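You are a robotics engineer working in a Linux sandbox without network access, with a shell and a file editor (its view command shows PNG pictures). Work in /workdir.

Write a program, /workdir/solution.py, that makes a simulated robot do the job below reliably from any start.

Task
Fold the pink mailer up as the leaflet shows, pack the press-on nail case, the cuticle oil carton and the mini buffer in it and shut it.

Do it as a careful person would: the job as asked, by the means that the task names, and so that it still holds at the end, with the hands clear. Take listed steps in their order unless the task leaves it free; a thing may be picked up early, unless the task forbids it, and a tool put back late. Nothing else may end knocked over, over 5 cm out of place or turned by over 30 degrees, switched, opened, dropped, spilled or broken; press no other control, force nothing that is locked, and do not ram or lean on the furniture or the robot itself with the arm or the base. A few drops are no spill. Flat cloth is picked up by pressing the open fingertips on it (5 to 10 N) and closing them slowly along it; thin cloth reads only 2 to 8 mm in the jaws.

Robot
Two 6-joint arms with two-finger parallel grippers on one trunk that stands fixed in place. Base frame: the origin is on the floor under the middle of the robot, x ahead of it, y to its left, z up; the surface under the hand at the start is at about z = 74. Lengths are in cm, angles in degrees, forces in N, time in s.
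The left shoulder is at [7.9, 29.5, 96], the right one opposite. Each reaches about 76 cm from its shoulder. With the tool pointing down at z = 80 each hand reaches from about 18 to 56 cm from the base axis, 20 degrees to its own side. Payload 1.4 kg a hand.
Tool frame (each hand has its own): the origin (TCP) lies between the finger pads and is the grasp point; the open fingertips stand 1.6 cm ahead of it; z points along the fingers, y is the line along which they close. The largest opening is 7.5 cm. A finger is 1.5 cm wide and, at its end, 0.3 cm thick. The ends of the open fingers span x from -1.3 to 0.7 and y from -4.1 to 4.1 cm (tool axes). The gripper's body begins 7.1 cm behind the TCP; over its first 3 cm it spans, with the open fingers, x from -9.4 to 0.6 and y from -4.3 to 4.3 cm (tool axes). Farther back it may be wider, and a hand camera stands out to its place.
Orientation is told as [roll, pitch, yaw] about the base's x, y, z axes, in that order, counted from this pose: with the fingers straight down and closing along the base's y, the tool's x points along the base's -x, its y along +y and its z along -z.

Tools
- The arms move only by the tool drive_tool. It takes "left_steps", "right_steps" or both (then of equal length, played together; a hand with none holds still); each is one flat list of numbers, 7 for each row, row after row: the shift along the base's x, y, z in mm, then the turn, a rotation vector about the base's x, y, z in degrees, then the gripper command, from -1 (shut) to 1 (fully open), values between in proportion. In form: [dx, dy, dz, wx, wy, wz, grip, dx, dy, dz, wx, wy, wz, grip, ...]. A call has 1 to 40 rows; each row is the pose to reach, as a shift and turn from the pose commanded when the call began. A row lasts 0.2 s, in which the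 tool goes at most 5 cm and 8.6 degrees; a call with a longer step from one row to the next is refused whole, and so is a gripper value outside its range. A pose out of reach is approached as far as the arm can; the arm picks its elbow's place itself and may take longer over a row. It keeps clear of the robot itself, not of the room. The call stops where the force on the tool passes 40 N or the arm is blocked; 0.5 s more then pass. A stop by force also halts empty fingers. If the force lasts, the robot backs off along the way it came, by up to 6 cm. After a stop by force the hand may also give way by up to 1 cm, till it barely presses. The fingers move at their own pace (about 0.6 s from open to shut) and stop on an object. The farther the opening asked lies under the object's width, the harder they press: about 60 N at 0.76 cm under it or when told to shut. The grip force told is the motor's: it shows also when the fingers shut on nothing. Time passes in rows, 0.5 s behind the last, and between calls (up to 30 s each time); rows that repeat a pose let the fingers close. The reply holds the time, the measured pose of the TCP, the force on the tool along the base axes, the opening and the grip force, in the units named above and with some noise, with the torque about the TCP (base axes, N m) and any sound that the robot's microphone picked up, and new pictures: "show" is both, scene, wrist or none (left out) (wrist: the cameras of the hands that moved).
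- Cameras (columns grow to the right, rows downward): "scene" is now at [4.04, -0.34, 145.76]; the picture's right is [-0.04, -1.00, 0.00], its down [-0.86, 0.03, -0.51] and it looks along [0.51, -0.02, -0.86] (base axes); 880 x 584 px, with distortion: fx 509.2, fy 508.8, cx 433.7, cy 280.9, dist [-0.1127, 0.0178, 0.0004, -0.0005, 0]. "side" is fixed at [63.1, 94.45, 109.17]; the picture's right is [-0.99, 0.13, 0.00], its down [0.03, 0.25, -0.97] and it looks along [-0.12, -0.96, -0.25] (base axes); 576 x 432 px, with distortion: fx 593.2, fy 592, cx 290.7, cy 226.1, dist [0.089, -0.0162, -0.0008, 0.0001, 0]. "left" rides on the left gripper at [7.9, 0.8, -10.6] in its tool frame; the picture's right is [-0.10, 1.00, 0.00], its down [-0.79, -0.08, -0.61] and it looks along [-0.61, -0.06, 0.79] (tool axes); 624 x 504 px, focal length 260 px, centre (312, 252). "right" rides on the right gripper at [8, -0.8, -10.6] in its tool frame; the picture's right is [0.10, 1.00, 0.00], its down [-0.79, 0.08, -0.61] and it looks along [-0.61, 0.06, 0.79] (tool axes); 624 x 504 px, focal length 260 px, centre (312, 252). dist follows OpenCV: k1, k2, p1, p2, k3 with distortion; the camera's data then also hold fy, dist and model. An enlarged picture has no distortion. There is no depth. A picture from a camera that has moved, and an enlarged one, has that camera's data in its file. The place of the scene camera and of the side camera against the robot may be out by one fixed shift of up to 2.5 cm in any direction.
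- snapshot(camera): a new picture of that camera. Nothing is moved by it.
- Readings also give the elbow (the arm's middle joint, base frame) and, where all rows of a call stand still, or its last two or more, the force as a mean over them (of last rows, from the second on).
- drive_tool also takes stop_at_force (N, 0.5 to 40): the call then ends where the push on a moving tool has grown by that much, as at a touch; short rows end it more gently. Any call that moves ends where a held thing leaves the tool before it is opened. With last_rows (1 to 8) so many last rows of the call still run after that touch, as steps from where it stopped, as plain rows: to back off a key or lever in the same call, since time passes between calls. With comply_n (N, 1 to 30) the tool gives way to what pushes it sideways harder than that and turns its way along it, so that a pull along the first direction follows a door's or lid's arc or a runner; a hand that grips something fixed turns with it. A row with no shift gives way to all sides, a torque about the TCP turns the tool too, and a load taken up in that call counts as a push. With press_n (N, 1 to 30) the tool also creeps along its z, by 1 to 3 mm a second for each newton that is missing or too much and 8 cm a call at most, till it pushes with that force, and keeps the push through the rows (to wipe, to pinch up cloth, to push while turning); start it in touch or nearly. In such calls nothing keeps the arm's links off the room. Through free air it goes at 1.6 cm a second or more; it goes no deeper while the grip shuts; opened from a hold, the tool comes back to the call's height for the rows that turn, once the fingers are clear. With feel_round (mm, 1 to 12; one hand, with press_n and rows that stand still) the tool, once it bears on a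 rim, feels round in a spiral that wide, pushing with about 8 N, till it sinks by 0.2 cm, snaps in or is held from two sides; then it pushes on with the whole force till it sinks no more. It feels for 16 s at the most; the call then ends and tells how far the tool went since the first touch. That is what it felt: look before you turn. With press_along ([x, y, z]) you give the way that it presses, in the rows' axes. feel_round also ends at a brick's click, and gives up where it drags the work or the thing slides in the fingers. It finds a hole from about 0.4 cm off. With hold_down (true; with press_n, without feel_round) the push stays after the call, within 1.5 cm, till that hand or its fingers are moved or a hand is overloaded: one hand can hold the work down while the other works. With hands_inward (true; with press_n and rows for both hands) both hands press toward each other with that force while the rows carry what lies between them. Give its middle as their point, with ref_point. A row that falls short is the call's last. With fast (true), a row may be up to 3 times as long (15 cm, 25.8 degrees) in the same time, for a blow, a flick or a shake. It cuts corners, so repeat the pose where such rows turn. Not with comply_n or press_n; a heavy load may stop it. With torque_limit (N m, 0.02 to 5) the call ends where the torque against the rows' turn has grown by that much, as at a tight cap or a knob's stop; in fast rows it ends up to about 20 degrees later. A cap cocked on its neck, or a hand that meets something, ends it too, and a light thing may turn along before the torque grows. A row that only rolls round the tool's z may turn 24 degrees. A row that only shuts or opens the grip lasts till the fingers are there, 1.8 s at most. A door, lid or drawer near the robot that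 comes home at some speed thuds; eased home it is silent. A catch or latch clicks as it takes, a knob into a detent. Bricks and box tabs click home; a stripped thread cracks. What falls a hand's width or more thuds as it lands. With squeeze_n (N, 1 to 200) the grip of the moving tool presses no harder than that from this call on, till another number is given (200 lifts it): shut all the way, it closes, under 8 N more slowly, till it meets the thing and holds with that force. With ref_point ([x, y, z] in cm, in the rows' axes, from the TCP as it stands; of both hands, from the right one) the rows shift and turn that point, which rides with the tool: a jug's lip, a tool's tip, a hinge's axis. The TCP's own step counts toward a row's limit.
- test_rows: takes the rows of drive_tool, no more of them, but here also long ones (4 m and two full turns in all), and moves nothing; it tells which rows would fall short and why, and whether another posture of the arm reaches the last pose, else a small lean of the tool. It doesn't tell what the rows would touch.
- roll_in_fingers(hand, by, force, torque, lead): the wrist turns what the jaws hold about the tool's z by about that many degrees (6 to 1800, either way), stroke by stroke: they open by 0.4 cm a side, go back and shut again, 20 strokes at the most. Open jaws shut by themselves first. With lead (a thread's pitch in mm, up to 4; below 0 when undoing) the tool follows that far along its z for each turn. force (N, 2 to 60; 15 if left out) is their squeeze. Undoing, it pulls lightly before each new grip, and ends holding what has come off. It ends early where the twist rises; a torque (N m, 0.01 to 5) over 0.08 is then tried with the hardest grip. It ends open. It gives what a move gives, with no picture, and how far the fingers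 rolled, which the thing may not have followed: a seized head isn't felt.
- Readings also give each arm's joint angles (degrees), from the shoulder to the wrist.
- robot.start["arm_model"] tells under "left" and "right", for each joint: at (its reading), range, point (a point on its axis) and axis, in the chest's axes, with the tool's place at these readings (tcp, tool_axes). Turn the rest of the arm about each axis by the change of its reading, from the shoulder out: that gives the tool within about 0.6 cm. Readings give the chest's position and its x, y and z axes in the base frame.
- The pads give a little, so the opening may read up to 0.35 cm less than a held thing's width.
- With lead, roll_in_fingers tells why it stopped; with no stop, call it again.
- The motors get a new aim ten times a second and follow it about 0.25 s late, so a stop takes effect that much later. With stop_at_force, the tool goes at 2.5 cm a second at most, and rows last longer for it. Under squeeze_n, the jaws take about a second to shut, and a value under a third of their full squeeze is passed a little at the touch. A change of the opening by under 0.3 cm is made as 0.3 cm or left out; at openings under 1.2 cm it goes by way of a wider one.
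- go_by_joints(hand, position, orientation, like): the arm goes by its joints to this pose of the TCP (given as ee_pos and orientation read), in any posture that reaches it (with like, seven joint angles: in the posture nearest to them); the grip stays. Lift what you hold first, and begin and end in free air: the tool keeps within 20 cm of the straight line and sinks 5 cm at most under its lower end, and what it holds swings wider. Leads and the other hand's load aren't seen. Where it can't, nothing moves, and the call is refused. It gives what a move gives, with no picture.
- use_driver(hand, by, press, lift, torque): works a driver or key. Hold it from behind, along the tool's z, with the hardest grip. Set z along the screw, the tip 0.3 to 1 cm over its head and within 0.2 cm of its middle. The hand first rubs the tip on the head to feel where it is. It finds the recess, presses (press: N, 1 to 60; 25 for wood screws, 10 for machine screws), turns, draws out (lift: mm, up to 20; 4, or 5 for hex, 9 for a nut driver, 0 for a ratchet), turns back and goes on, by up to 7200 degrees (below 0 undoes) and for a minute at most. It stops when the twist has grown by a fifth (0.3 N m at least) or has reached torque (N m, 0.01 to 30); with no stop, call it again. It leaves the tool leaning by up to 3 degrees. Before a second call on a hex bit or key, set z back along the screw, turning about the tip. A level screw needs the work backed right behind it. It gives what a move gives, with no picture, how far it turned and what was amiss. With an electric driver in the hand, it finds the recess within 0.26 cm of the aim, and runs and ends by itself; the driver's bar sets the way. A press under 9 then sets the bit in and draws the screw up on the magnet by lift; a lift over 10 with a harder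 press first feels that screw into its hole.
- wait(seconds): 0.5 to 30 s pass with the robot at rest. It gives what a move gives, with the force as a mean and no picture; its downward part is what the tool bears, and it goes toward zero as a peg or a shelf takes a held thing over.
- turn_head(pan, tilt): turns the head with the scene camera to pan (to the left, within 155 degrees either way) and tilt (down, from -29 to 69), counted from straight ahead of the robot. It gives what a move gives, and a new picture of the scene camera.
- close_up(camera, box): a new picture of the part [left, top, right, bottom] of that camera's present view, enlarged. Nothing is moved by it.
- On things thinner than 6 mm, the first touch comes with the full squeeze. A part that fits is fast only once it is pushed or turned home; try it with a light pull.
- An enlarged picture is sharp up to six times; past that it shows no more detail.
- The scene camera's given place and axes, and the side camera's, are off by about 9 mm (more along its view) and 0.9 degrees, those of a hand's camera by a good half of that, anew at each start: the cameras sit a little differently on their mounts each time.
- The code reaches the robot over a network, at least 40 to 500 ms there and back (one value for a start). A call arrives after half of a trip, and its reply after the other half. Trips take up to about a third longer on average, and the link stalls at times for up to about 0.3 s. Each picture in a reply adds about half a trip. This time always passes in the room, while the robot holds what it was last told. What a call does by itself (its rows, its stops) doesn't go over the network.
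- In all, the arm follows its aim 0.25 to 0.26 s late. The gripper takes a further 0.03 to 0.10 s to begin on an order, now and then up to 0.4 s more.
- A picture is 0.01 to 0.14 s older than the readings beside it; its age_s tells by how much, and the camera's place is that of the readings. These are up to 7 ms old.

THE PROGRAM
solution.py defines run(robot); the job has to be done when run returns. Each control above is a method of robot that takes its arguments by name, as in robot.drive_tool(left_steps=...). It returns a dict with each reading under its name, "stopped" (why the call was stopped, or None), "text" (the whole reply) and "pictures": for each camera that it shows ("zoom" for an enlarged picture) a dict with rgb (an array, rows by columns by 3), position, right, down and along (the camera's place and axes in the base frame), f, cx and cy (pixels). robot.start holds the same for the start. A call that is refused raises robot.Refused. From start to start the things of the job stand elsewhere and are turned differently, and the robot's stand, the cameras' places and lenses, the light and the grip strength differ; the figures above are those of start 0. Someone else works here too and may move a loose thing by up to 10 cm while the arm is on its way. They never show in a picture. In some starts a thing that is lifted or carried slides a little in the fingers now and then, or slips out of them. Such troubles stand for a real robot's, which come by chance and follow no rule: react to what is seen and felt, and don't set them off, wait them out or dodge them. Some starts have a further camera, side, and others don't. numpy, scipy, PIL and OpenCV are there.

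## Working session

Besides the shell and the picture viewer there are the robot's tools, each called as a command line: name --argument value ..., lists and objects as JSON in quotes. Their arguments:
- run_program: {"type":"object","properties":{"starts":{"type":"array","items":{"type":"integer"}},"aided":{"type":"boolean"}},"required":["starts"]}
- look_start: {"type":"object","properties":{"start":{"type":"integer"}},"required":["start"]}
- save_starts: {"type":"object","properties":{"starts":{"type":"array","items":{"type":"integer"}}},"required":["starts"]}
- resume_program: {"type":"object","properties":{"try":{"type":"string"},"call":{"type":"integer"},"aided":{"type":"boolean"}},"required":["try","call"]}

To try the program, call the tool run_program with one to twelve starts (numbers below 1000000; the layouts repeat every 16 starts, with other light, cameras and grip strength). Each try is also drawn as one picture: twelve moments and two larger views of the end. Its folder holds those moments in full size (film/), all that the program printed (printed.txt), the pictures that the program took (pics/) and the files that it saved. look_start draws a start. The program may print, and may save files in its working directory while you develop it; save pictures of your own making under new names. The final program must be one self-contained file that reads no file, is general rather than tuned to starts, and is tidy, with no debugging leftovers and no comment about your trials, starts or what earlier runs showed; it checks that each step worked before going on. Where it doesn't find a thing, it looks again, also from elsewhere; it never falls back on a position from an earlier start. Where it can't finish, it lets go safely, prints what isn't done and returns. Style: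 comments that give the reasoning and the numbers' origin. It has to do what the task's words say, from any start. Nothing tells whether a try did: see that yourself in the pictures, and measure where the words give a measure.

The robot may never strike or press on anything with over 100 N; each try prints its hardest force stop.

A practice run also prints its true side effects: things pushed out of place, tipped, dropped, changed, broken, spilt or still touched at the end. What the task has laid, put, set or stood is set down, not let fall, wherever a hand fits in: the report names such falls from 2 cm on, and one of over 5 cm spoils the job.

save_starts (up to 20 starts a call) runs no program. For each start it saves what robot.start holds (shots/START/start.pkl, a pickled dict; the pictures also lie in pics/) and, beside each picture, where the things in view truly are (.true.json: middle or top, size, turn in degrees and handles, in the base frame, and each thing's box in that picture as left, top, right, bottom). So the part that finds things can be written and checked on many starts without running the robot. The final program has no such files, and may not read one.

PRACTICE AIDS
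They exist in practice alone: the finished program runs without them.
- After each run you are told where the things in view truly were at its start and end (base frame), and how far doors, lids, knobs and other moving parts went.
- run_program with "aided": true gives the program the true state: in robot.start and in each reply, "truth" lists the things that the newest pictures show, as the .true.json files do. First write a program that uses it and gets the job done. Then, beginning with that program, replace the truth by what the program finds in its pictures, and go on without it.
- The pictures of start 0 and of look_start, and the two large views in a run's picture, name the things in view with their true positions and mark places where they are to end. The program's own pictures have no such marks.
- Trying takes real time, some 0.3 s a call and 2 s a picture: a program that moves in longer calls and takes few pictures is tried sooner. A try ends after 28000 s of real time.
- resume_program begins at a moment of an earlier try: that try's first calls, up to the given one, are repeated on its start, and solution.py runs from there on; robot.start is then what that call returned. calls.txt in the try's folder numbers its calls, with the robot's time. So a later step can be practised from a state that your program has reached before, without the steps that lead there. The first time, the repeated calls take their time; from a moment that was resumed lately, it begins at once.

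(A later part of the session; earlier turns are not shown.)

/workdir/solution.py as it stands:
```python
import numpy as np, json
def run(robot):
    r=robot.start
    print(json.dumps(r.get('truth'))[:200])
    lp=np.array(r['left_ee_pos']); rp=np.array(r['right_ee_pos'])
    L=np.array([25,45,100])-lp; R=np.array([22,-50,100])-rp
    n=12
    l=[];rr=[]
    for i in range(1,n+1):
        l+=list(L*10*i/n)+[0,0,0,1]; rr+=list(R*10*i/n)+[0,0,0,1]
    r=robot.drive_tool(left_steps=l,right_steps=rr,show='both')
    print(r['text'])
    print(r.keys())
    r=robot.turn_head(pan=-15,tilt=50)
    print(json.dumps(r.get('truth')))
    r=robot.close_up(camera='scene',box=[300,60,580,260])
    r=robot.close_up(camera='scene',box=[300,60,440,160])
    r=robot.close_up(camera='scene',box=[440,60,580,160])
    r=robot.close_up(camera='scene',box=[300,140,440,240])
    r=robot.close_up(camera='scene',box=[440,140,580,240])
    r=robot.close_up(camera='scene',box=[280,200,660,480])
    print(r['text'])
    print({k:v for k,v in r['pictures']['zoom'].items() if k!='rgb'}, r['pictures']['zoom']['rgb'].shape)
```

run_program --starts '[4]' --aided true

```text
start 4: the program ran to its end; ended at 5 s after 8 calls; force stops 0; side effects: none; picture: runs/002_start4/film.png
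truly, at the start (base frame, cm): pink mailer middle [38.7, -20.9, 74.1], turned -82.0 degrees; press-on nail case middle [40.8, 8.5, 75.2], turned 139.0 degrees; pink mailer inside top [39.1, -20.9, 74.3], turned -82.0 degrees; cuticle oil carton middle [45.6, 14.0, 75.2], turned 139.0 degrees; mini buffer middle [49.2, 18.2, 75.2], turned 139.0 degrees; pink mailer left front ear middle [28.2, -10.1, 74.1], turned to -0.0 degrees (shut 90.0, open 0.0); pink mailer front wall middle [29.7, -22.2, 74.1], turned to 0.0 degrees (shut 90.0, open 0.0); pink mailer left outer wall middle [36.9, -8.1, 74.1], turned to -0.0 degrees (shut 90.0, open 0.0); pink mailer left wall top middle [36.4, -4.6, 74.1], turned to 0.0 degrees (shut 90.0, open 0.0); pink mailer left inner wall middle [36.0, -1.2, 74.1], turned to 0.0 degrees (shut 90.0, open 0.0); pink mailer right front ear middle [31.5, -34.2, 74.1], turned to -0.0 degrees (shut 90.0, open 0.0); pink mailer left back ear middle [45.8, -7.7, 74.1], turned to 0.0 degrees (shut 90.0, open 0.0); pink mailer back wall middle [47.6, -19.7, 74.1], turned to -0.0 degrees (shut 90.0, open 0.0); pink mailer right outer wall middle [40.4, -33.8, 74.1], turned to -0.0 degrees (shut 90.0, open 0.0); pink mailer right wall top middle [40.9, -37.3, 74.1], turned to 0.0 degrees (shut 90.0, open 0.0); pink mailer right back ear middle [49.1, -31.7, 74.1], turned to 0.0 degrees (shut 90.0, open 0.0)
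truly, at the end (base frame, cm): pink mailer middle [38.7, -20.9, 74.1], turned -82.0 degrees; press-on nail case middle [40.8, 8.5, 75.2], turned 139.0 degrees; pink mailer inside top [39.1, -20.9, 74.3], turned -82.0 degrees; cuticle oil carton middle [45.6, 14.0, 75.2], turned 139.0 degrees; mini buffer middle [49.2, 18.2, 75.2], turned 139.0 degrees; pink mailer right front ear middle [31.5, -34.2, 74.1], turned to -0.0 degrees (shut 90.0, open 0.0); pink mailer right inner wall middle [41.4, -40.7, 74.1], turned to 0.0 degrees (shut 90.0, open 0.0); pink mailer right wall top middle [40.9, -37.3, 74.1], turned to 0.0 degrees (shut 90.0, open 0.0); pink mailer right outer wall middle [40.4, -33.8, 74.1], turned to -0.0 degrees (shut 90.0, open 0.0); pink mailer front wall middle [29.7, -22.2, 74.1], turned to 0.0 degrees (shut 90.0, open 0.0); pink mailer right back ear middle [49.1, -31.7, 74.1], turned to 0.0 degrees (shut 90.0, open 0.0); cream order tray middle [44.8, 13.1, 74.6], turned 139.0 degrees
truly, parts that move: pink mailer left front ear turns from 90 (shut) to 0 (open) degrees: -0 at the start, -0 to -0 on the way, -0 at the end; pink mailer front wall turns from 90 (shut) to 0 (open) degrees: 0 at the start, 0 to 0 on the way, 0 at the end; pink mailer left outer wall turns from 90 (shut) to 0 (open) degrees: -0 at the start, -0 to -0 on the way, -0 at the end; pink mailer left wall top turns from 90 (shut) to 0 (open) degrees: 0 at the start, 0 to 0 on the way, 0 at the end; pink mailer left inner wall turns from 90 (shut) to 0 (open) degrees: 0 at the start, 0 to 0 on the way, 0 at the end; pink mailer right front ear turns from 90 (shut) to 0 (open) degrees: -0 at the start, -0 to -0 on the way, -0 at the end; pink mailer left back ear turns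 from 90 (shut) to 0 (open) degrees: 0 at the start, 0 to 0 on the way, 0 at the end; pink mailer back wall turns from 90 (shut) to 0 (open) degrees: -0 at the start, -0 to -0 on the way, -0 at the end
nt angles', 'right_elbow', "left joints allow a turn about the tool's z of", "right joints allow a turn about the tool's z of", 'chest position', 'chest axes', 'head pan, tilt', 'truth', 'pictures'])
[{"name": "pink mailer", "centre": [38.7, -20.9, 74.1], "size": [19.6, 11.8, 0.3], "yaw": -82.0, "tilt": 0, "foot_top_z": [74.0, 74.3]}, {"name": "press-on nail case", "centre": [40.8, 8.5, 75.2], "size": [8.5, 5.2, 1.6], "yaw": 139.0, "tilt": 0, "foot_top_z": [74.4, 76.0]}, {"name": "pink mailer inside", "top": [39.1, -20.9, 74.3], "size": [15.2, 9.1], "yaw": -82.0}, {"name": "cuticle oil carton", "centre": [45.6, 14.0, 75.2], "size": [11.0, 1.8, 1.7], "yaw": 139.0, "tilt": 0, "foot_top_z": [74.4, 76.1]}, {"name": "mini buffer", "centre": [49.2, 18.2, 75.2], "size": [7.5, 2.4, 1.6], "yaw": 139.0, "tilt": 0, "foot_top_z": [74.4, 76.0]}, {"name": "pink mailer right front ear", "centre": [31.5, -34.2, 74.1], "handles": [[32.1, -36.2, 74.1]], "moves": "turns", "axis": [-0.99, -0.14, 0.0], "pivot": [30.9, -31.6, 74.1], "now": -0.0, "shut_open": [90.0, 0.0]}, {"name": "pink mailer right inner wall", "centre": [41.4, -40.7, 74.1], "handles": [[41.7, -43.0, 74.1]], "moves": "turns", "axis": [-0.99, -0.14, 0.0], "pivot": [40.9, -37.6, 74.1], "now": 0.0, "shut_open": [90.0, 0.0]}, {"name": "pink mailer right wall top", "centre": [40.9, -37.3, 74.1], "moves": "turns", "axis": [-0.99, -0.14, 0.0], "pivot": [40.8, -36.9, 74.1], "now": 0.0, "shut_open": [90.0, 0.0]}, {"name": "pink mailer right outer wall", "centre": [40.4, -33.8, 74.1], "moves": "turns", "axis": [-0.99, -0.14, 0.0], "pivot":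 [40.0, -30.7, 74.1], "now": -0.0, "shut_open": [90.0, 0.0]}, {"name": "pink mailer front wall", "centre": [29.7, -22.2, 74.1], "moves": "turns", "axis": [-0.14, 0.99, 0.0], "pivot": [32.8, -21.7, 74.1], "now": 0.0, "shut_open": [90.0, 0.0]}, {"name": "pink mailer right back ear", "centre": [49.1, -31.7, 74.1], "handles": [[49.0, -33.8, 74.1]], "moves": "turns", "axis": [-0.99, -0.14, 0.0], "pivot": [49.0, -29.1, 74.1], "now": 0.0, "shut_open": [90.0, 0.0]}, {"name": "cream order tray", "centre": [44.8, 13.1, 74.6], "size": [16.0, 21.0, 1.2], "yaw": 139.0, "tilt": 0, "foot_top_z": [74.0, 75.2]}]
2.00 times; it has an f, cx and cy of its own
{'position': array([  5.17,  -2.62, 147.3 ]), 'right': array([-0.2593, -0.9658,  0.    ]), 'down': array([-0.7413,  0.199 , -0.6411]), 'along': array([ 0.6191, -0.1662, -0.7675]), 'f': 1046.7, 'cx': 362.2, 'cy': 166.0, 'age_s': 0.024} (580, 880, 3)
```

```bash
cd /workdir; ls -R runs; cat runs/002_start4/calls.txt; head -c 2500 runs/002_start4/printed.txt | tail -c 2300
```

```text
runs:
002_start4

runs/002_start4:
calls.txt
film
film.png
pics
printed.txt
solution.py

runs/002_start4/film:
00_0s.png
01_0s.png
02_3s.png
03_3s.png
04_3s.png
05_3s.png
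06_4s.png
07_4s.png
08_4s.png
09_4s.png
10_5s.png
11_5s.png

runs/002_start4/pics:
000_left.json
000_left.png
000_right.json
000_right.png
000_scene.json
000_scene.png
000_side.json
000_side.png
001_left.json
001_left.png
001_right.json
001_right.png
001_scene.json
001_scene.png
002_scene.json
002_scene.png
003_zoom.json
003_zoom.png
004_zoom.json
004_zoom.png
005_zoom.json
005_zoom.png
006_zoom.json
006_zoom.png
007_zoom.json
007_zoom.png
008_zoom.json
008_zoom.png
1 3.0 s drive_tool
2 4.4 s turn_head
3 4.6 s close_up
4 4.8 s close_up
5 4.9 s close_up
6 5.0 s close_up
7 5.2 s close_up
8 5.3 s close_up

t: 3.0
left_ee_pos: [25.28, 44.84, 99.87]
left_orientation: [-0.3, 1.9, 0.8]
left_ft_force: [6.0, 2.8, 2.4]
left_ft_torque: [-0.05, 0.09, 0.06]
left_opening: 7.51
left_grasp_force: 0.1
left_joint angles: [-31.8, 3.3, 0.0, 97.3, 81.2, 90.7, -31.0]
left_elbow: [9.01, 31.82, 122.39]
right_ee_pos: [22.01, -49.86, 99.76]
right_orientation: [-0.2, 0.2, -1.1]
right_ft_force: [-2.9, 4.8, -3.8]
right_ft_torque: [-0.05, -0.01, -0.12]
right_opening: 7.51
right_grasp_force: 0.0
right_joint angles: [-44.2, 2.9, 0.0, 97.7, 79.4, 90.3, -43.0]
right_elbow: [8.41, -32.3, 122.39]
left joints allow a turn about the tool's z of: [90.0, -160.0]
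right joints allow a turn about the tool's z of: [170.0, -70.0]
chest position: [0.01, 0.01, 96.01]
chest axes: [[1.0, 0.0, 0.0], [0.0, 1.0, 0.0], [0.0, 0.0, 1.0]]
head pan, tilt: [-2.4, 59.0]
dict_keys(['stopped', 'text', 't', 'left_ee_pos', 'left_orientation', 'left_ft_force', 'left_ft_torque', 'left_opening', 'left_grasp_force', 'left_joint angles', 'left_elbow', 'right_ee_pos', 'right_orientation', 'right_ft_force', 'right_ft_torque', 'right_opening', 'right_grasp_force', 'right_joint angles', 'right_elbow', "left joints allow a turn about the tool's z of", "right joints allow a turn about the tool's z of", 'chest position', 'chest axes', 'head pan, tilt', 'truth', 'pictures'])
[{"name": "pink mailer", "centre": [38.7, -20.9, 74.1], "size": [19.6, 11.8, 0.3], "yaw": -82.0, "tilt": 0, "foot_top_z": [74.0, 74.3]}, {"name": "press-on nail case", "centre": [40.8, 8.5, 75.2], "size": [8.5, 5.2, 1.6], "yaw": 139.0, "tilt": 0, "foot_top_z": [74.4, 76.0]}, {"name": "pink mailer inside", "top": [39.1, -20.9, 74.3], "size": [15.2, 9.1], "yaw": -82.0}, {"name": "cuticle oil carton", "centre": [45.6, 14.0, 75.2], "size": [11.0, 1.8, 1.7], "yaw": 139.0, "tilt": 0, "foot_top_z": [74.4, 76.1]}, {"name": "mini buffer", "centre": [49.2, 18.2, 75.2], "size": [7.5, 2.4, 1.6], "yaw": 139.0, "tilt": 0, "foot_top_z": [74.4, 76.0]}, {"name": "pink mailer right front ear", "centre": [31.5, -34.2, 74.1], "handles": [[32.1, -36.2, 74.1]], "moves": "turns", "axis": [-0.99, -0.14, 0.0], "pivot": [30.9, -31.6, 74.1], "now": -0.0, "shut_open": [90.0, 0.0]}, {"name": "pink mailer right inner wall", "centre": [41.4, -40.7, 74.1], "handles": [[41.7, -43.0, 74.1]], "mo
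```

View /workdir/runs/002_start4/pics/003_zoom.png

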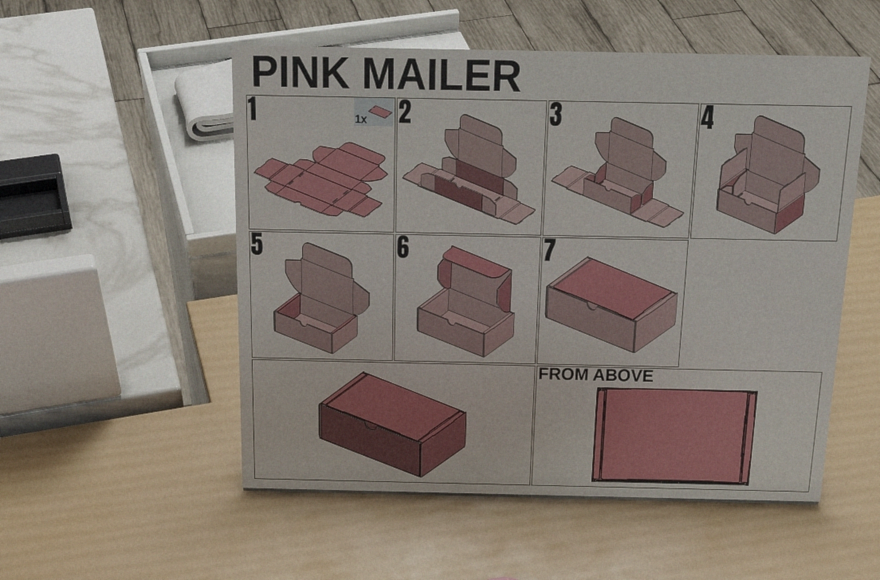

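View /workdir/runs/002_start4/pics/008_zoom.png

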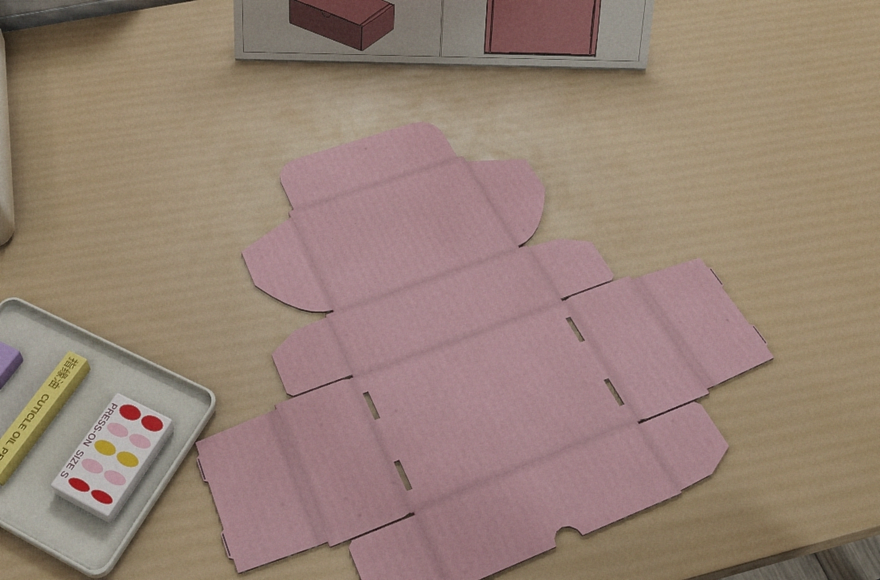

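View /workdir/runs/002_start4/film.png

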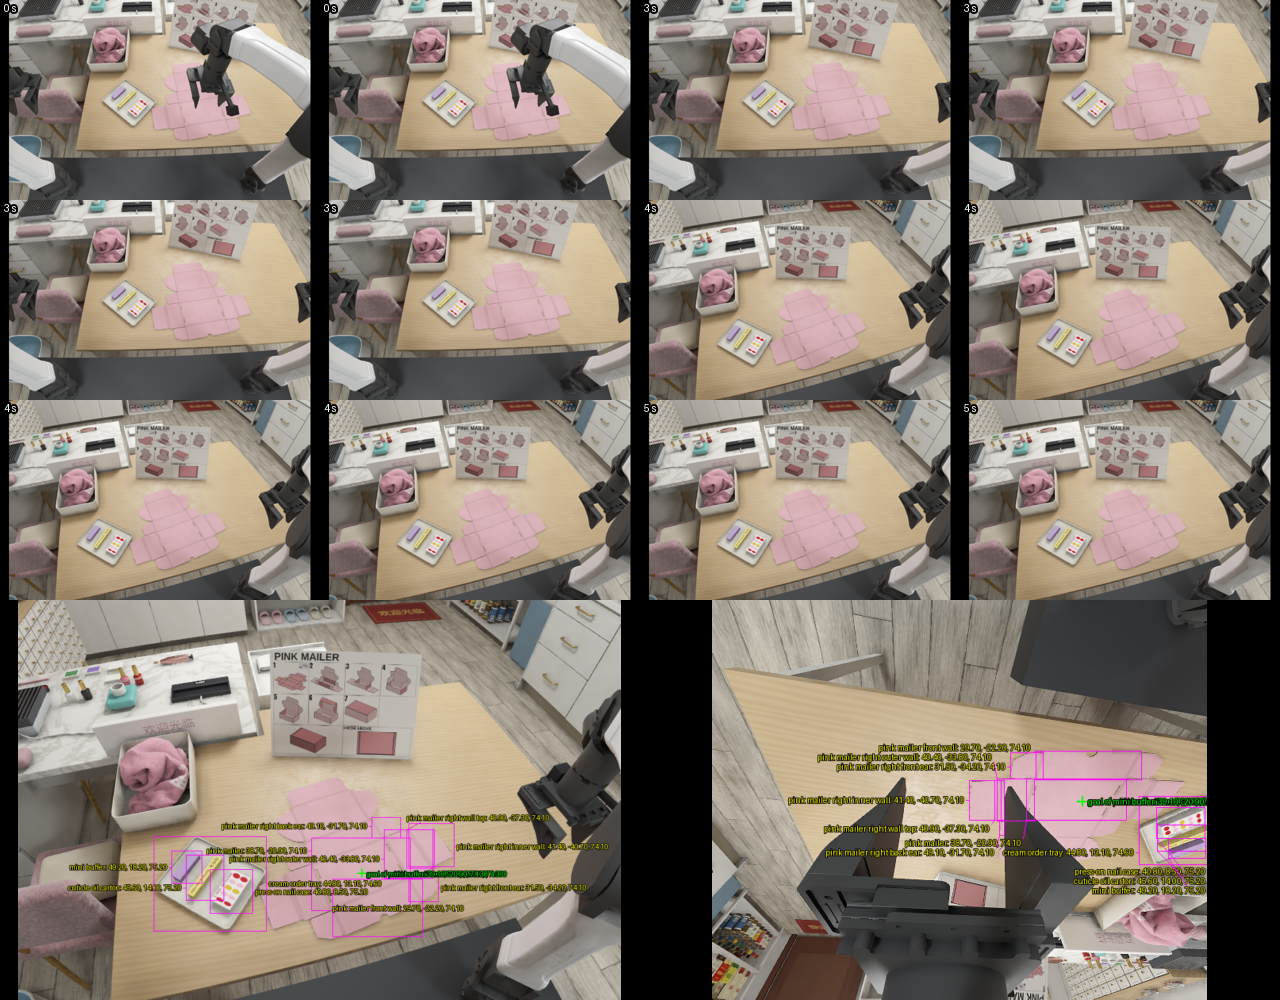

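```bash
cd /workdir; python3 -c "
import cv2, numpy as np
p='runs/002_start4/pics/'
im=[cv2.imread(p+f'00{i}_zoom.png') for i in (4,5,6,7)]
print([i.shape for i in im])
a=np.vstack([np.hstack(im[:2]),np.hstack(im[2:])])
h,w=a.shape[:2]
cv2.imwrite('v/leaf.png',cv2.convertScaleAbs(a[80:h-250,int(w*.25):],alpha=1.4))
"
```

```text
[(580, 880, 3), (580, 880, 3), (580, 880, 3), (580, 880, 3)]
```

View /workdir/v/leaf.png

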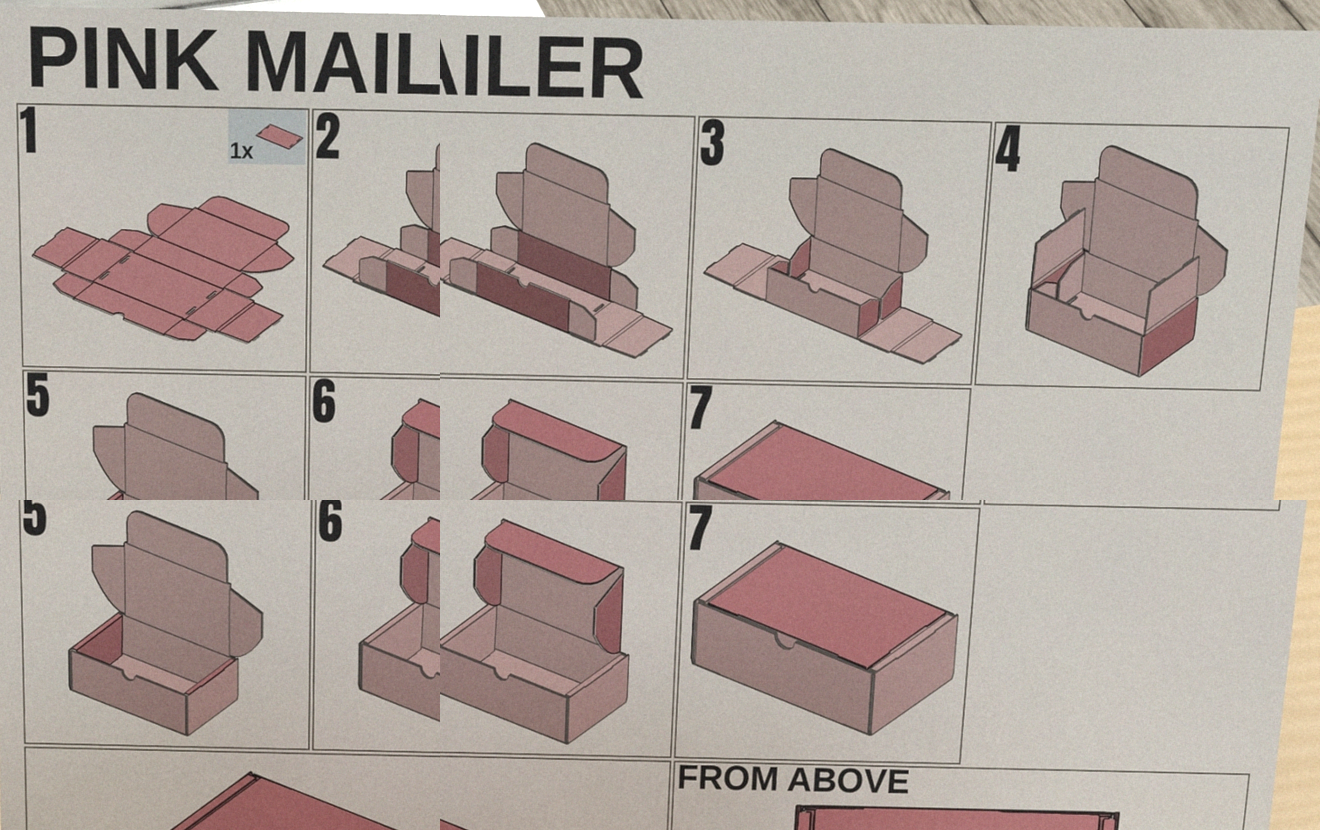

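```bash
cd /workdir; python3 -c "
import json,glob,pickle,numpy as np
from collections import defaultdict
D=defaultdict(list)
for i in range(16):
    T={}
    for f in glob.glob(f'shots/{i}/pics/*.true.json'):
        for t in json.load(open(f))['things']: T[t['name']]=t
    m=T['pink mailer']; c=np.array(m['centre']); 
    a=T.get('pink mailer left inner wall') ; b=T.get('pink mailer right inner wall')
    y=np.radians(m['yaw'])
    if a and b:
        d=np.array(b['centre'])-np.array(a['centre']); y=np.arctan2(d[1],d[0])
    R=np.array([[np.cos(y),np.sin(y),0],[-np.sin(y),np.cos(y),0],[0,0,1]])
    for n,t in T.items():
        if 'moves' in t:
            D[n].append(np.r_[R@(np.array(t['centre'])-c),R@(np.array(t['pivot'])-c),R@np.array(t['axis']),R@(np.array(t['handles'][0])-c) if 'handles' in t else [0,0,0],t['shut_open']])
np.set_printoptions(precision=2,suppress=True,linewidth=200)
for n,v in sorted(D.items()): print(n[12:].ljust(18),len(v),np.mean(v,0))
"

```

```text
back wall          16 [ 0.    9.05  0.   -0.01  5.9   0.    1.   -0.    0.    0.    0.    0.   90.    0.  ]
front wall         16 [ 0.   -9.02  0.   -0.01 -5.89  0.   -1.    0.    0.    0.    0.    0.   90.    0.  ]
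left back ear      14 [-12.1    8.92   0.    -9.47   9.13   0.     0.     1.     0.   -14.17   8.53   0.    90.     0.  ]
left front ear     14 [-12.11  -8.91   0.    -9.51  -9.12   0.     0.     1.     0.   -14.21  -8.52   0.    90.     0.  ]
left inner wall    13 [-19.88   0.01   0.   -16.82   0.     0.     0.     1.     0.   -22.24  -0.     0.    90.     0.  ]
left lid wing      4 [-11.05  18.03   0.    -8.74  17.77   0.    -0.     1.     0.   -13.31  19.22   0.    90.     0.  ]
left outer wall    16 [-12.99   0.01   0.    -9.83  -0.     0.     0.     1.     0.     0.     0.     0.    90.     0.  ]
left wall top      14 [-16.49   0.01   0.   -16.11  -0.     0.     0.     1.     0.     0.     0.     0.    90.     0.  ]
lid                6 [-0.01 17.94  0.    0.   12.2   0.    1.   -0.    0.    0.    0.    0.   90.    0.  ]
right back ear     14 [12.13  8.89  0.    9.5   9.11  0.   -0.   -1.    0.   14.19  8.5   0.   90.    0.  ]
right front ear    12 [12.1  -8.95  0.    9.48 -9.15  0.   -0.   -1.    0.   14.19 -8.55  0.   90.    0.  ]
right inner wall   5 [19.91  0.04  0.   16.82  0.03  0.   -0.   -1.    0.   22.26  0.02  0.   90.    0.  ]
right lid wing     2 [11.03 18.03  0.    8.72 17.76  0.   -0.   -1.    0.   13.29 19.22  0.   90.    0.  ]
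right outer wall   15 [13.01 -0.01  0.    9.83 -0.01  0.   -0.   -1.    0.    0.    0.    0.   90.    0.  ]
right wall top     12 [16.48 -0.03  0.   16.12 -0.04  0.   -0.   -1.    0.    0.    0.    0.   90.    0.  ]
tuck flap          1 [-0.13 26.37  0.   -0.07 23.59  0.    1.    0.01  0.   -0.13 28.43  0.   90.    0.  ]
```

```bash
mkdir -p /workdir/dev; cd /workdir/dev; cat > base.py <<'E'
import numpy as np, cv2, json, pickle
from scipy.spatial.transform import Rotation as Rot, Slerp
np.set_printoptions(precision=2, suppress=True, linewidth=200)
R0 = np.diag([-1.0, 1.0, -1.0])
def A(*a): return np.array(a[0] if len(a)==1 else a, float)
def unit(v): v=A(v); return v/np.linalg.norm(v)
def rot(axis, deg): return Rot.from_rotvec(unit(axis)*np.radians(deg)).as_matrix()
def rv(R): return np.degrees(Rot.from_matrix(R).as_rotvec())
def ori(o): return Rot.from_euler('xyz', o, degrees=True).as_matrix() @ R0
def to_ori(R): return Rot.from_matrix(R @ R0).as_euler('xyz', degrees=True)
def frame(z, x):
    z=unit(z); x=A(x); x=unit(x-z*(x@z)); return np.c_[x, np.cross(z,x), z]
def project(pic, P):
    P=np.atleast_2d(P)-pic['position']
    z=P@pic['along']; x=P@pic['right']/z; y=P@pic['down']/z
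    if 'dist' in pic:
        k1,k2,p1,p2,k3=pic['dist']; r=x*x+y*y; g=1+k1*r+k2*r*r+k3*r**3
        x,y=x*g+2*p1*x*y+p2*(r+2*x*x), y*g+p1*(r+2*y*y)+2*p2*x*y
    return np.c_[pic['f']*x+pic['cx'], pic.get('fy',pic['f'])*y+pic['cy']]
class Rig:
    def __init__(s, robot, cmd=None):
        s.robot=robot; s.r=robot.start; s.T={}
        s.cmd=cmd or {h:s.pose(h) for h in ('left','right')}
        s.grip={h:float(np.clip(s.r[h+'_opening']/3.75-1,-1,1)) for h in ('left','right')}
        s.pics=dict(s.r.get('pictures',{})); s.take(s.r)
    def take(s, r):
        if 'left_ee_pos' in r: s.r=r
        s.pics.update(r.get('pictures',{}))
        s.seen=[t['name'] for t in r.get('truth',[])]
        for t in r.get('truth',[]): s.T[t['name']]=t
        return r
    def pose(s,h): return A(s.r[h+'_ee_pos']), ori(s.r[h+'_orientation'])
    def force(s,h): return A(s.r[h+'_ft_force'])
    def move(s, paths, step=2.5, turn=7.0, hold=0, **kw):
        """paths: hand -> list of (p,R,grip), same length for both"""
        hs=list(paths); n=len(paths[hs[0]]); rows={h:[] for h in hs}
        last={h:(*s.cmd[h], s.grip[h]) for h in hs}
        for i in range(n):
            k=1
            tg={}
            for h in hs:
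                w=paths[h][i]; p=last[h][0] if w[0] is None else A(w[0]); R=last[h][1] if w[1] is None else w[1]
                g=w[2] if len(w)>2 and w[2] is not None else last[h][2]
                tg[h]=(p,R,g)
                k=max(k,int(np.ceil(np.linalg.norm(p-last[h][0])/step)), int(np.ceil(np.linalg.norm(rv(R@last[h][1].T))/turn)))
            for h in hs:
                p0,Ra,g0=last[h]; p,R,g=tg[h]; w=np.radians(rv(R@Ra.T))
                for j in range(1,k+1): rows[h].append((p0+(p-p0)*j/k, Rot.from_rotvec(w*j/k).as_matrix()@Ra, g))
                last[h]=tg[h]
        for h in hs: rows[h]+= [rows[h][-1]]*hold
        N=len(rows[hs[0]])
        for a in range(0,N,40):
            args={}
            for h in hs:
                p0,Ra=s.cmd[h]
                args[h+'_steps']=[float(v) for p,R,g in rows[h][a:a+40] for v in (*((p-p0)*10),*rv(R@Ra.T),g)]
            k2=dict(kw)
            if a+40<N: k2.pop('show',None)
            r=s.take(s.robot.drive_tool(**args,**k2))
            for h in hs:
                p,R,g=rows[h][a:a+40][-1]; s.cmd[h]=(p,R); s.grip[h]=g
            if r['stopped']:
                print('STOPPED',r['stopped'])
                for h in hs: s.cmd[h]=s.pose(h)
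                return r
        return r
    def go(s,h,p=None,R=None,g=None,**kw): return s.move({h:[(p,R,g)]},**kw)
    def zoom(s,cam,P,half):
        c=project(s.pics[cam],A(P))[0]; H,W=s.pics[cam]['rgb'].shape[:2]
        hh=half*H/W
        x=np.clip(c[0],half,W-half); y=np.clip(c[1],hh,H-hh)
        return s.take(s.robot.close_up(camera=cam,box=[int(x-half),int(y-hh),int(x+half),int(y+hh)]))['pictures']['zoom']
    def snap(s,cam): return s.take(s.robot.snapshot(camera=cam))['pictures'][cam]
    def say(s,tag,hs=('left','right')):
        out=f"{tag} t={s.r['t']}"
        for h in hs:
            p,R=s.pose(h); out+=f" | {h[0]} p={p} dp={p-s.cmd[h][0]} dr={rv(R@s.cmd[h][1].T).round(1)} F={s.force(h)} o={s.r[h+'_opening']}"
        print(out)
    def angles(s):
        return {''.join(w[0] for w in n.split()[2:]):t['now'] for n,t in s.T.items() if 'now' in t and n in s.seen}
E
cat > mk.sh <<'E'
#!/bin/bash
cd /workdir/dev; cat "$@" > ../solution.py; python3 -m py_compile ../solution.py
E
chmod +x mk.sh
cat > e1.py <<'E'
def run(robot):
    g=Rig(robot)
    print(g.pics['side']['position'], g.pics['side']['along'])
    cam=g.pics['side']['position']
    p=A(42,35,98)
    d=cam-p; az=np.degrees(np.arctan2(d[1],d[0]))
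    g.move({'left':[(p,rot([0,0,1],az-90)@R0,1)],'right':[(A(22,-50,100),R0,1)]},hold=2)
    g.say('a')
    for yaw,gr in ((az-90,1),(az-90-45,1),(az-180,1),(az-180,-1),(az,-1),(az,1)):
        g.go('left',p,rot([0,0,1],yaw)@R0,gr,hold=4); g.say(f'yaw {yaw:.0f}',['left']); print(g.r['left_joint angles'])
        g.zoom('side',p+[0,0,7],170)
        g.zoom('side',p+[0,0,2],70)
    g.snap('left')
    g.go('left',None,None,-1,hold=4,show='wrist')
    g.take(robot.turn_head(pan=-22,tilt=58))
    m=A(g.T['pink mailer']['centre'])
    for d in ([0,0,0],[-2,14,0],[2,-14,0],[18,2,0]):
        g.zoom('scene',m+d,110)
    g.zoom('scene',m+[9,0,0],210)
E
./mk.sh base.py e1.py
```

```text
(no output)
```

run_program --starts '[4]' --aided true

```text
start 4: the program ran to its end; ended at 26 s after 27 calls; force stops 0; side effects: none; picture: runs/003_start4/film.png
truly, at the start (base frame, cm): pink mailer middle [38.7, -20.9, 74.1], turned -82.0 degrees; press-on nail case middle [40.8, 8.5, 75.2], turned 139.0 degrees; pink mailer inside top [39.1, -20.9, 74.3], turned -82.0 degrees; cuticle oil carton middle [45.6, 14.0, 75.2], turned 139.0 degrees; mini buffer middle [49.2, 18.2, 75.2], turned 139.0 degrees; pink mailer left front ear middle [28.2, -10.1, 74.1], turned to -0.0 degrees (shut 90.0, open 0.0); pink mailer front wall middle [29.7, -22.2, 74.1], turned to 0.0 degrees (shut 90.0, open 0.0); pink mailer left outer wall middle [36.9, -8.1, 74.1], turned to -0.0 degrees (shut 90.0, open 0.0); pink mailer left wall top middle [36.4, -4.6, 74.1], turned to 0.0 degrees (shut 90.0, open 0.0); pink mailer left inner wall middle [36.0, -1.2, 74.1], turned to 0.0 degrees (shut 90.0, open 0.0); pink mailer right front ear middle [31.5, -34.2, 74.1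], turned to -0.0 degrees (shut 90.0, open 0.0); pink mailer left back ear middle [45.8, -7.7, 74.1], turned to 0.0 degrees (shut 90.0, open 0.0); pink mailer back wall middle [47.6, -19.7, 74.1], turned to -0.0 degrees (shut 90.0, open 0.0); pink mailer right outer wall middle [40.4, -33.8, 74.1], turned to -0.0 degrees (shut 90.0, open 0.0); pink mailer right wall top middle [40.9, -37.3, 74.1], turned to 0.0 degrees (shut 90.0, open 0.0); pink mailer right back ear middle [49.1, -31.7, 74.1], turned to 0.0 degrees (shut 90.0, open 0.0)
truly, at the end (base frame, cm): pink mailer middle [38.7, -20.9, 74.1], turned -82.0 degrees; press-on nail case middle [40.8, 8.5, 75.2], turned 139.0 degrees; pink mailer inside top [39.1, -20.9, 74.3], turned -82.0 degrees; cuticle oil carton middle [45.6, 14.0, 75.2], turned 139.0 degrees; mini buffer middle [49.2, 18.2, 75.2], turned 139.0 degrees; pink mailer right front ear middle [31.5, -34.2, 74.1], turned to -0.0 degrees (shut 90.0, open 0.0); pink mailer right inner wall middle [41.4, -40.7, 74.1], turned to 0.0 degrees (shut 90.0, open 0.0); pink mailer right wall top middle [40.9, -37.3, 74.1], turned to 0.0 degrees (shut 90.0, open 0.0); cream order tray middle [44.8, 13.1, 74.6], turned 139.0 degrees; pink mailer right outer wall middle [40.4, -33.8, 74.1], turned to -0.0 degrees (shut 90.0, open 0.0); pink mailer front wall middle [29.7, -22.2, 74.1], turned to 0.0 degrees (shut 90.0, open 0.0); pink mailer right back ear middle [49.1, -31.7, 74.1], turned to 0.0 degrees (shut 90.0, open 0.0); pink mailer left front ear middle [28.2, -10.1, 74.1], turned to -0.0 degrees (shut 90.0, open 0.0); pink mailer back wall middle [47.6, -19.7, 74.1], turned to -0.0 degrees (shut 90.0, open 0.0); pink mailer left inner wall middle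 [36.0, -1.2, 74.1], turned to 0.0 degrees (shut 90.0, open 0.0); pink staff t-shirt middle [78.4, 24.6, 78.9], its own corners (two of the hem, then the upper outer ends) [[90.8, 25.1, 75.3], [77.3, 24.9, 74.5], [88.5, 32.1, 74.5], [85.8, 18.4, 74.5]], the middle of its top edge [64.7, 27.6, 74.6], 12% lying open
truly, parts that move: pink mailer left front ear turns from 90 (shut) to 0 (open) degrees: -0 at the start, -0 to -0 on the way, -0 at the end; pink mailer front wall turns from 90 (shut) to 0 (open) degrees: 0 at the start, 0 to 0 on the way, 0 at the end; pink mailer left outer wall turns from 90 (shut) to 0 (open) degrees: -0 at the start, -0 to -0 on the way, -0 at the end; pink mailer left wall top turns from 90 (shut) to 0 (open) degrees: 0 at the start, 0 to 0 on the way, 0 at the end; pink mailer left inner wall turns from 90 (shut) to 0 (open) degrees: 0 at the start, 0 to 0 on the way, 0 at the end; pink mailer right front ear turns from 90 (shut) to 0 (open) degrees: -0 at the start, -0 to -0 on the way, -0 at the end; pink mailer left back ear turns from 90 (shut) to 0 (open) degrees: 0 at the start, 0 to 0 on the way, 0 at the end; pink mailer back wall turns from 90 (shut) to 0 (open) degrees: -0 at the start, -0 to -0 on the way, -0 at the end
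[ -1.17 -75.59 110.33] [ 0.66  0.69 -0.29]
a t=4.6 | l p=[39.67 36.58 98.32] dp=[-2.33  1.58  0.32] dr=[ -0.1   0.6 -25.1] F=[3.1 3.3 1.4] o=7.51 | r p=[ 22.9  -45.23  99.58] dp=[ 0.9   4.77 -0.42] dr=[-0.3  0.1 -1. ] F=[-2.7  4.7 -3.5] o=7.51
yaw -201 t=6.2 | l p=[39.71 36.64 98.32] dp=[-2.29  1.64  0.32] dr=[ -0.    0.5 -24.1] F=[2.8 2.6 1.6] o=7.51
[-17.6, 11.2, 0.0, 91.5, 77.9, 90.2, 117.1]
yaw -246 t=9.4 | l p=[39.56 36.35 98.44] dp=[-2.44  1.35  0.44] dr=[  0.4  -0.2 -23.1] F=[-6.1 -3.  -2.7] o=7.51
[-17.7, 17.3, 0.0, 83.6, 78.7, 90.2, 72.9]
yaw -291 t=12.5 | l p=[39.56 36.54 98.56] dp=[-2.44  1.54  0.56] dr=[  0.4  -0.1 -22.7] F=[-6.1  0.7 -1.7] o=7.51
[-14.7, 23.8, 0.0, 74.3, 81.6, 90.3, 31.3]
yaw -291 t=14.8 | l p=[39.55 36.55 98.55] dp=[-2.45  1.55  0.55] dr=[  0.4  -0.1 -22.7] F=[-5.9 -1.4 -2.1] o=0.0
[-14.7, 23.8, 0.0, 74.4, 81.6, 90.3, 31.3]
yaw -111 t=18.5 | l p=[39.78 36.59 97.81] dp=[-2.22  1.59 -0.19] dr=[  -1.5    0.7 -114.7] F=[7.9 2.5 2.6] o=0.0
[-17.5, 12.2, 0.0, 91.4, 77.8, 90.2, 116.5]
yaw -111 t=20.9 | l p=[39.79 36.6  97.84] dp=[-2.21  1.6  -0.16] dr=[  -1.4    0.7 -113.9] F=[5.2 1.6 0.9] o=7.51
[-17.5, 12.1, 0.0, 91.4, 77.8, 90.2, 117.4]
```

```bash
cd /workdir; ls runs/003_start4/pics | grep png | tr '\n' ' '; cat > dev/mont.py <<'E'
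import sys,cv2,numpy as np
def mont(files,cols,w,out='/workdir/v/m.png',gain=1.0):
    ims=[]
    for f in files:
        im=cv2.imread(f) if isinstance(f,str) else f
        im=cv2.resize(im,(w,int(im.shape[0]*w/im.shape[1])),interpolation=cv2.INTER_AREA)
        im=cv2.convertScaleAbs(im,alpha=gain)
        if isinstance(f,str): cv2.putText(im,f.split('/')[-1][:-4],(4,16),0,.5,(0,0,255),1)
        ims.append(im)
    h=max(i.shape[0] for i in ims)
    ims=[np.pad(i,((0,h-i.shape[0]),(0,0),(0,0))) for i in ims]
    while len(ims)%cols: ims.append(np.zeros_like(ims[0]))
    cv2.imwrite(out,np.vstack([np.hstack(ims[r:r+cols]) for r in range(0,len(ims),cols)]))
if __name__=='__main__': mont(sys.argv[3:],int(sys.argv[1]),int(sys.argv[2]))
E
python3 dev/mont.py 4 400 $(ls runs/003_start4/pics/*zoom.png | head -12)
```

```text
000_left.png 000_right.png 000_scene.png 000_side.png 004_zoom.png 005_zoom.png 007_zoom.png 008_zoom.png 011_zoom.png 012_zoom.png 014_zoom.png 015_zoom.png 018_zoom.png 019_zoom.png 021_zoom.png 022_zoom.png 023_left.png 024_left.png 025_scene.png 026_zoom.png 027_zoom.png 028_zoom.png 029_zoom.png 030_zoom.png 
```

View /workdir/v/m.png

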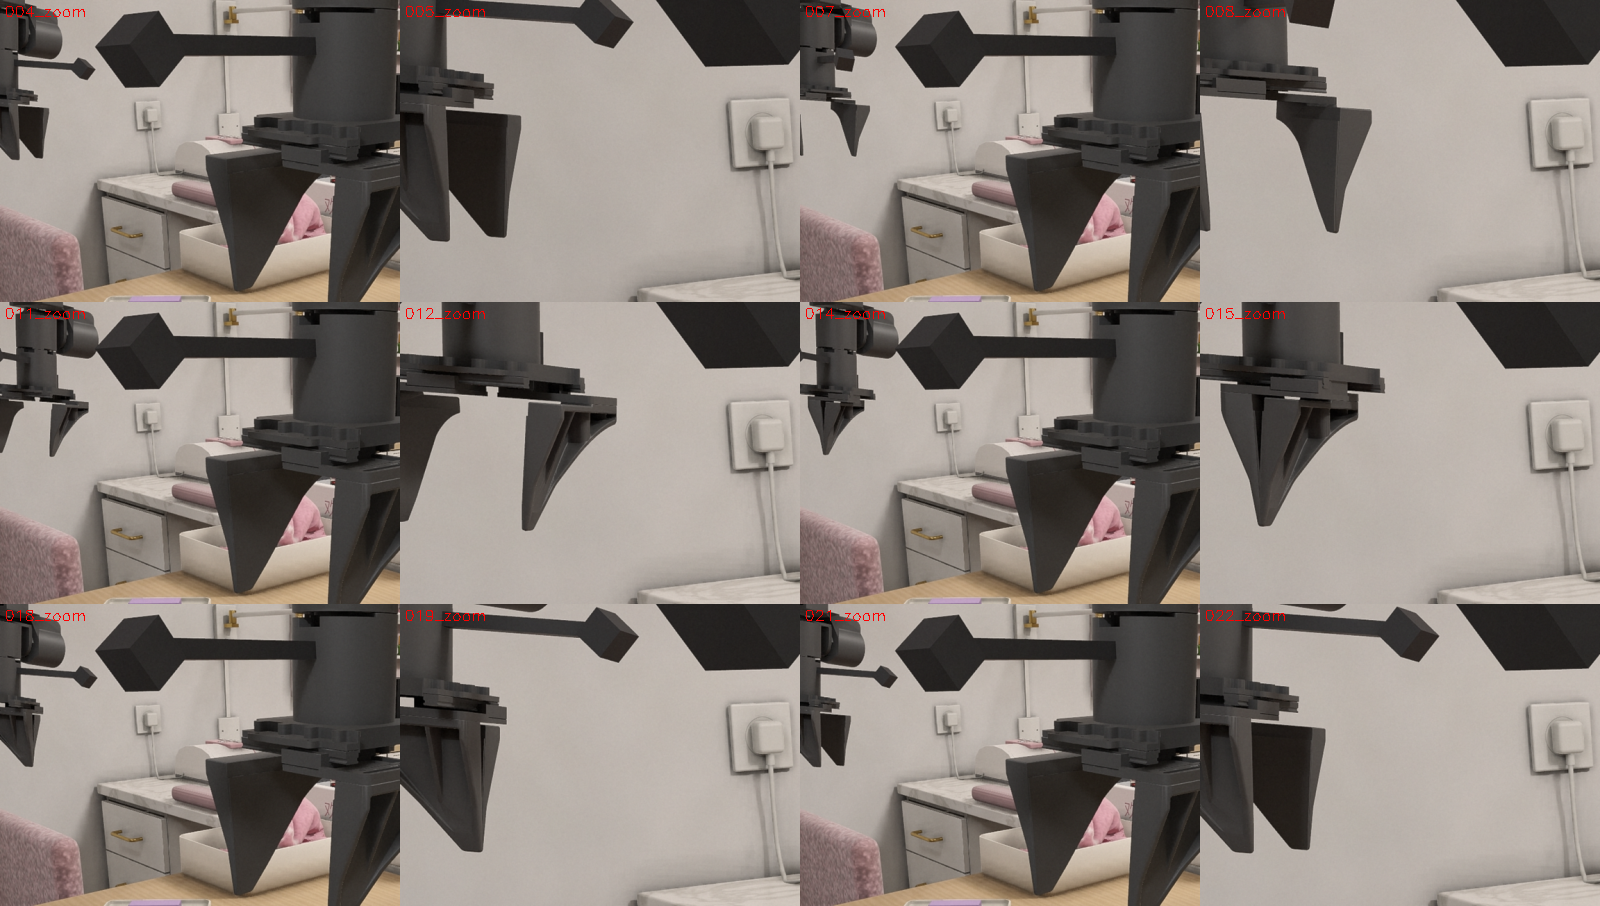

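```bash
cd /workdir/dev; cat > e1.py <<'E'
def run(robot):
    g=Rig(robot)
    s=g.pics['side']; cam=s['position']
    p=A(34,-38,91)
    al=unit(p+[0,0,5]-cam)
    zt=unit(A(0,0,-1)+al*al[2])
    g.move({'left':[(A(25,45,100),R0,1)]},hold=2)
    Rf=frame(zt,-al)
    out=[]
    for yaw,gr in ((0,1),(0,-1),(-90,-1),(-90,1)):
        R=rot(-zt,yaw)@Rf
        r=g.go('right',p,R,gr,hold=4); g.say(f'yaw {yaw:.0f}',['right']); print(g.r['right_joint angles'], r['text'][:200] if r['stopped'] else '')
        z=g.zoom('side',p+[0,0,9],200)
        z2=g.zoom('side',p+[0,0,2],70)
        out.append((g.pose('right'),z,z2))
    pickle.dump(out,open('grip.pkl','wb'))
    r=g.go('right',p+[0,0,0],rot([0,0,1],-170)@R0,1)
    print(r['text'])
E
./mk.sh base.py e1.py
cat > rect.py <<'E'
from base import *
import glob
def load(f):
    p=json.load(open(f[:-4]+'.json'))
    for k in ('position','right','down','along','dist'):
        if k in p: p[k]=A(p[k])
    p['rgb']=cv2.imread(f)[...,::-1].copy(); return p
if __name__=='__main__':
    y=np.radians(-82); c=A(38.7,-20.9,74.25)
    u=A(np.cos(y),np.sin(y),0); v=A(-np.sin(y),np.cos(y),0)
    S=24
    X,Y=np.meshgrid(np.arange(-26*S,26*S)/S,np.arange(32*S,-15*S,-1)/S)
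    P=c+X.reshape(-1,1)*u+Y.reshape(-1,1)*v
    p=load('/workdir/runs/003_start4/pics/030_zoom.png')
    q=project(p,P).astype(np.float32).reshape(*X.shape,2)
    im=cv2.remap(p['rgb'][...,::-1].copy(),q,None,cv2.INTER_CUBIC)
    cv2.imwrite('/workdir/v/rect.png',im)
E
python3 rect.py
```

```text
(no output)
```

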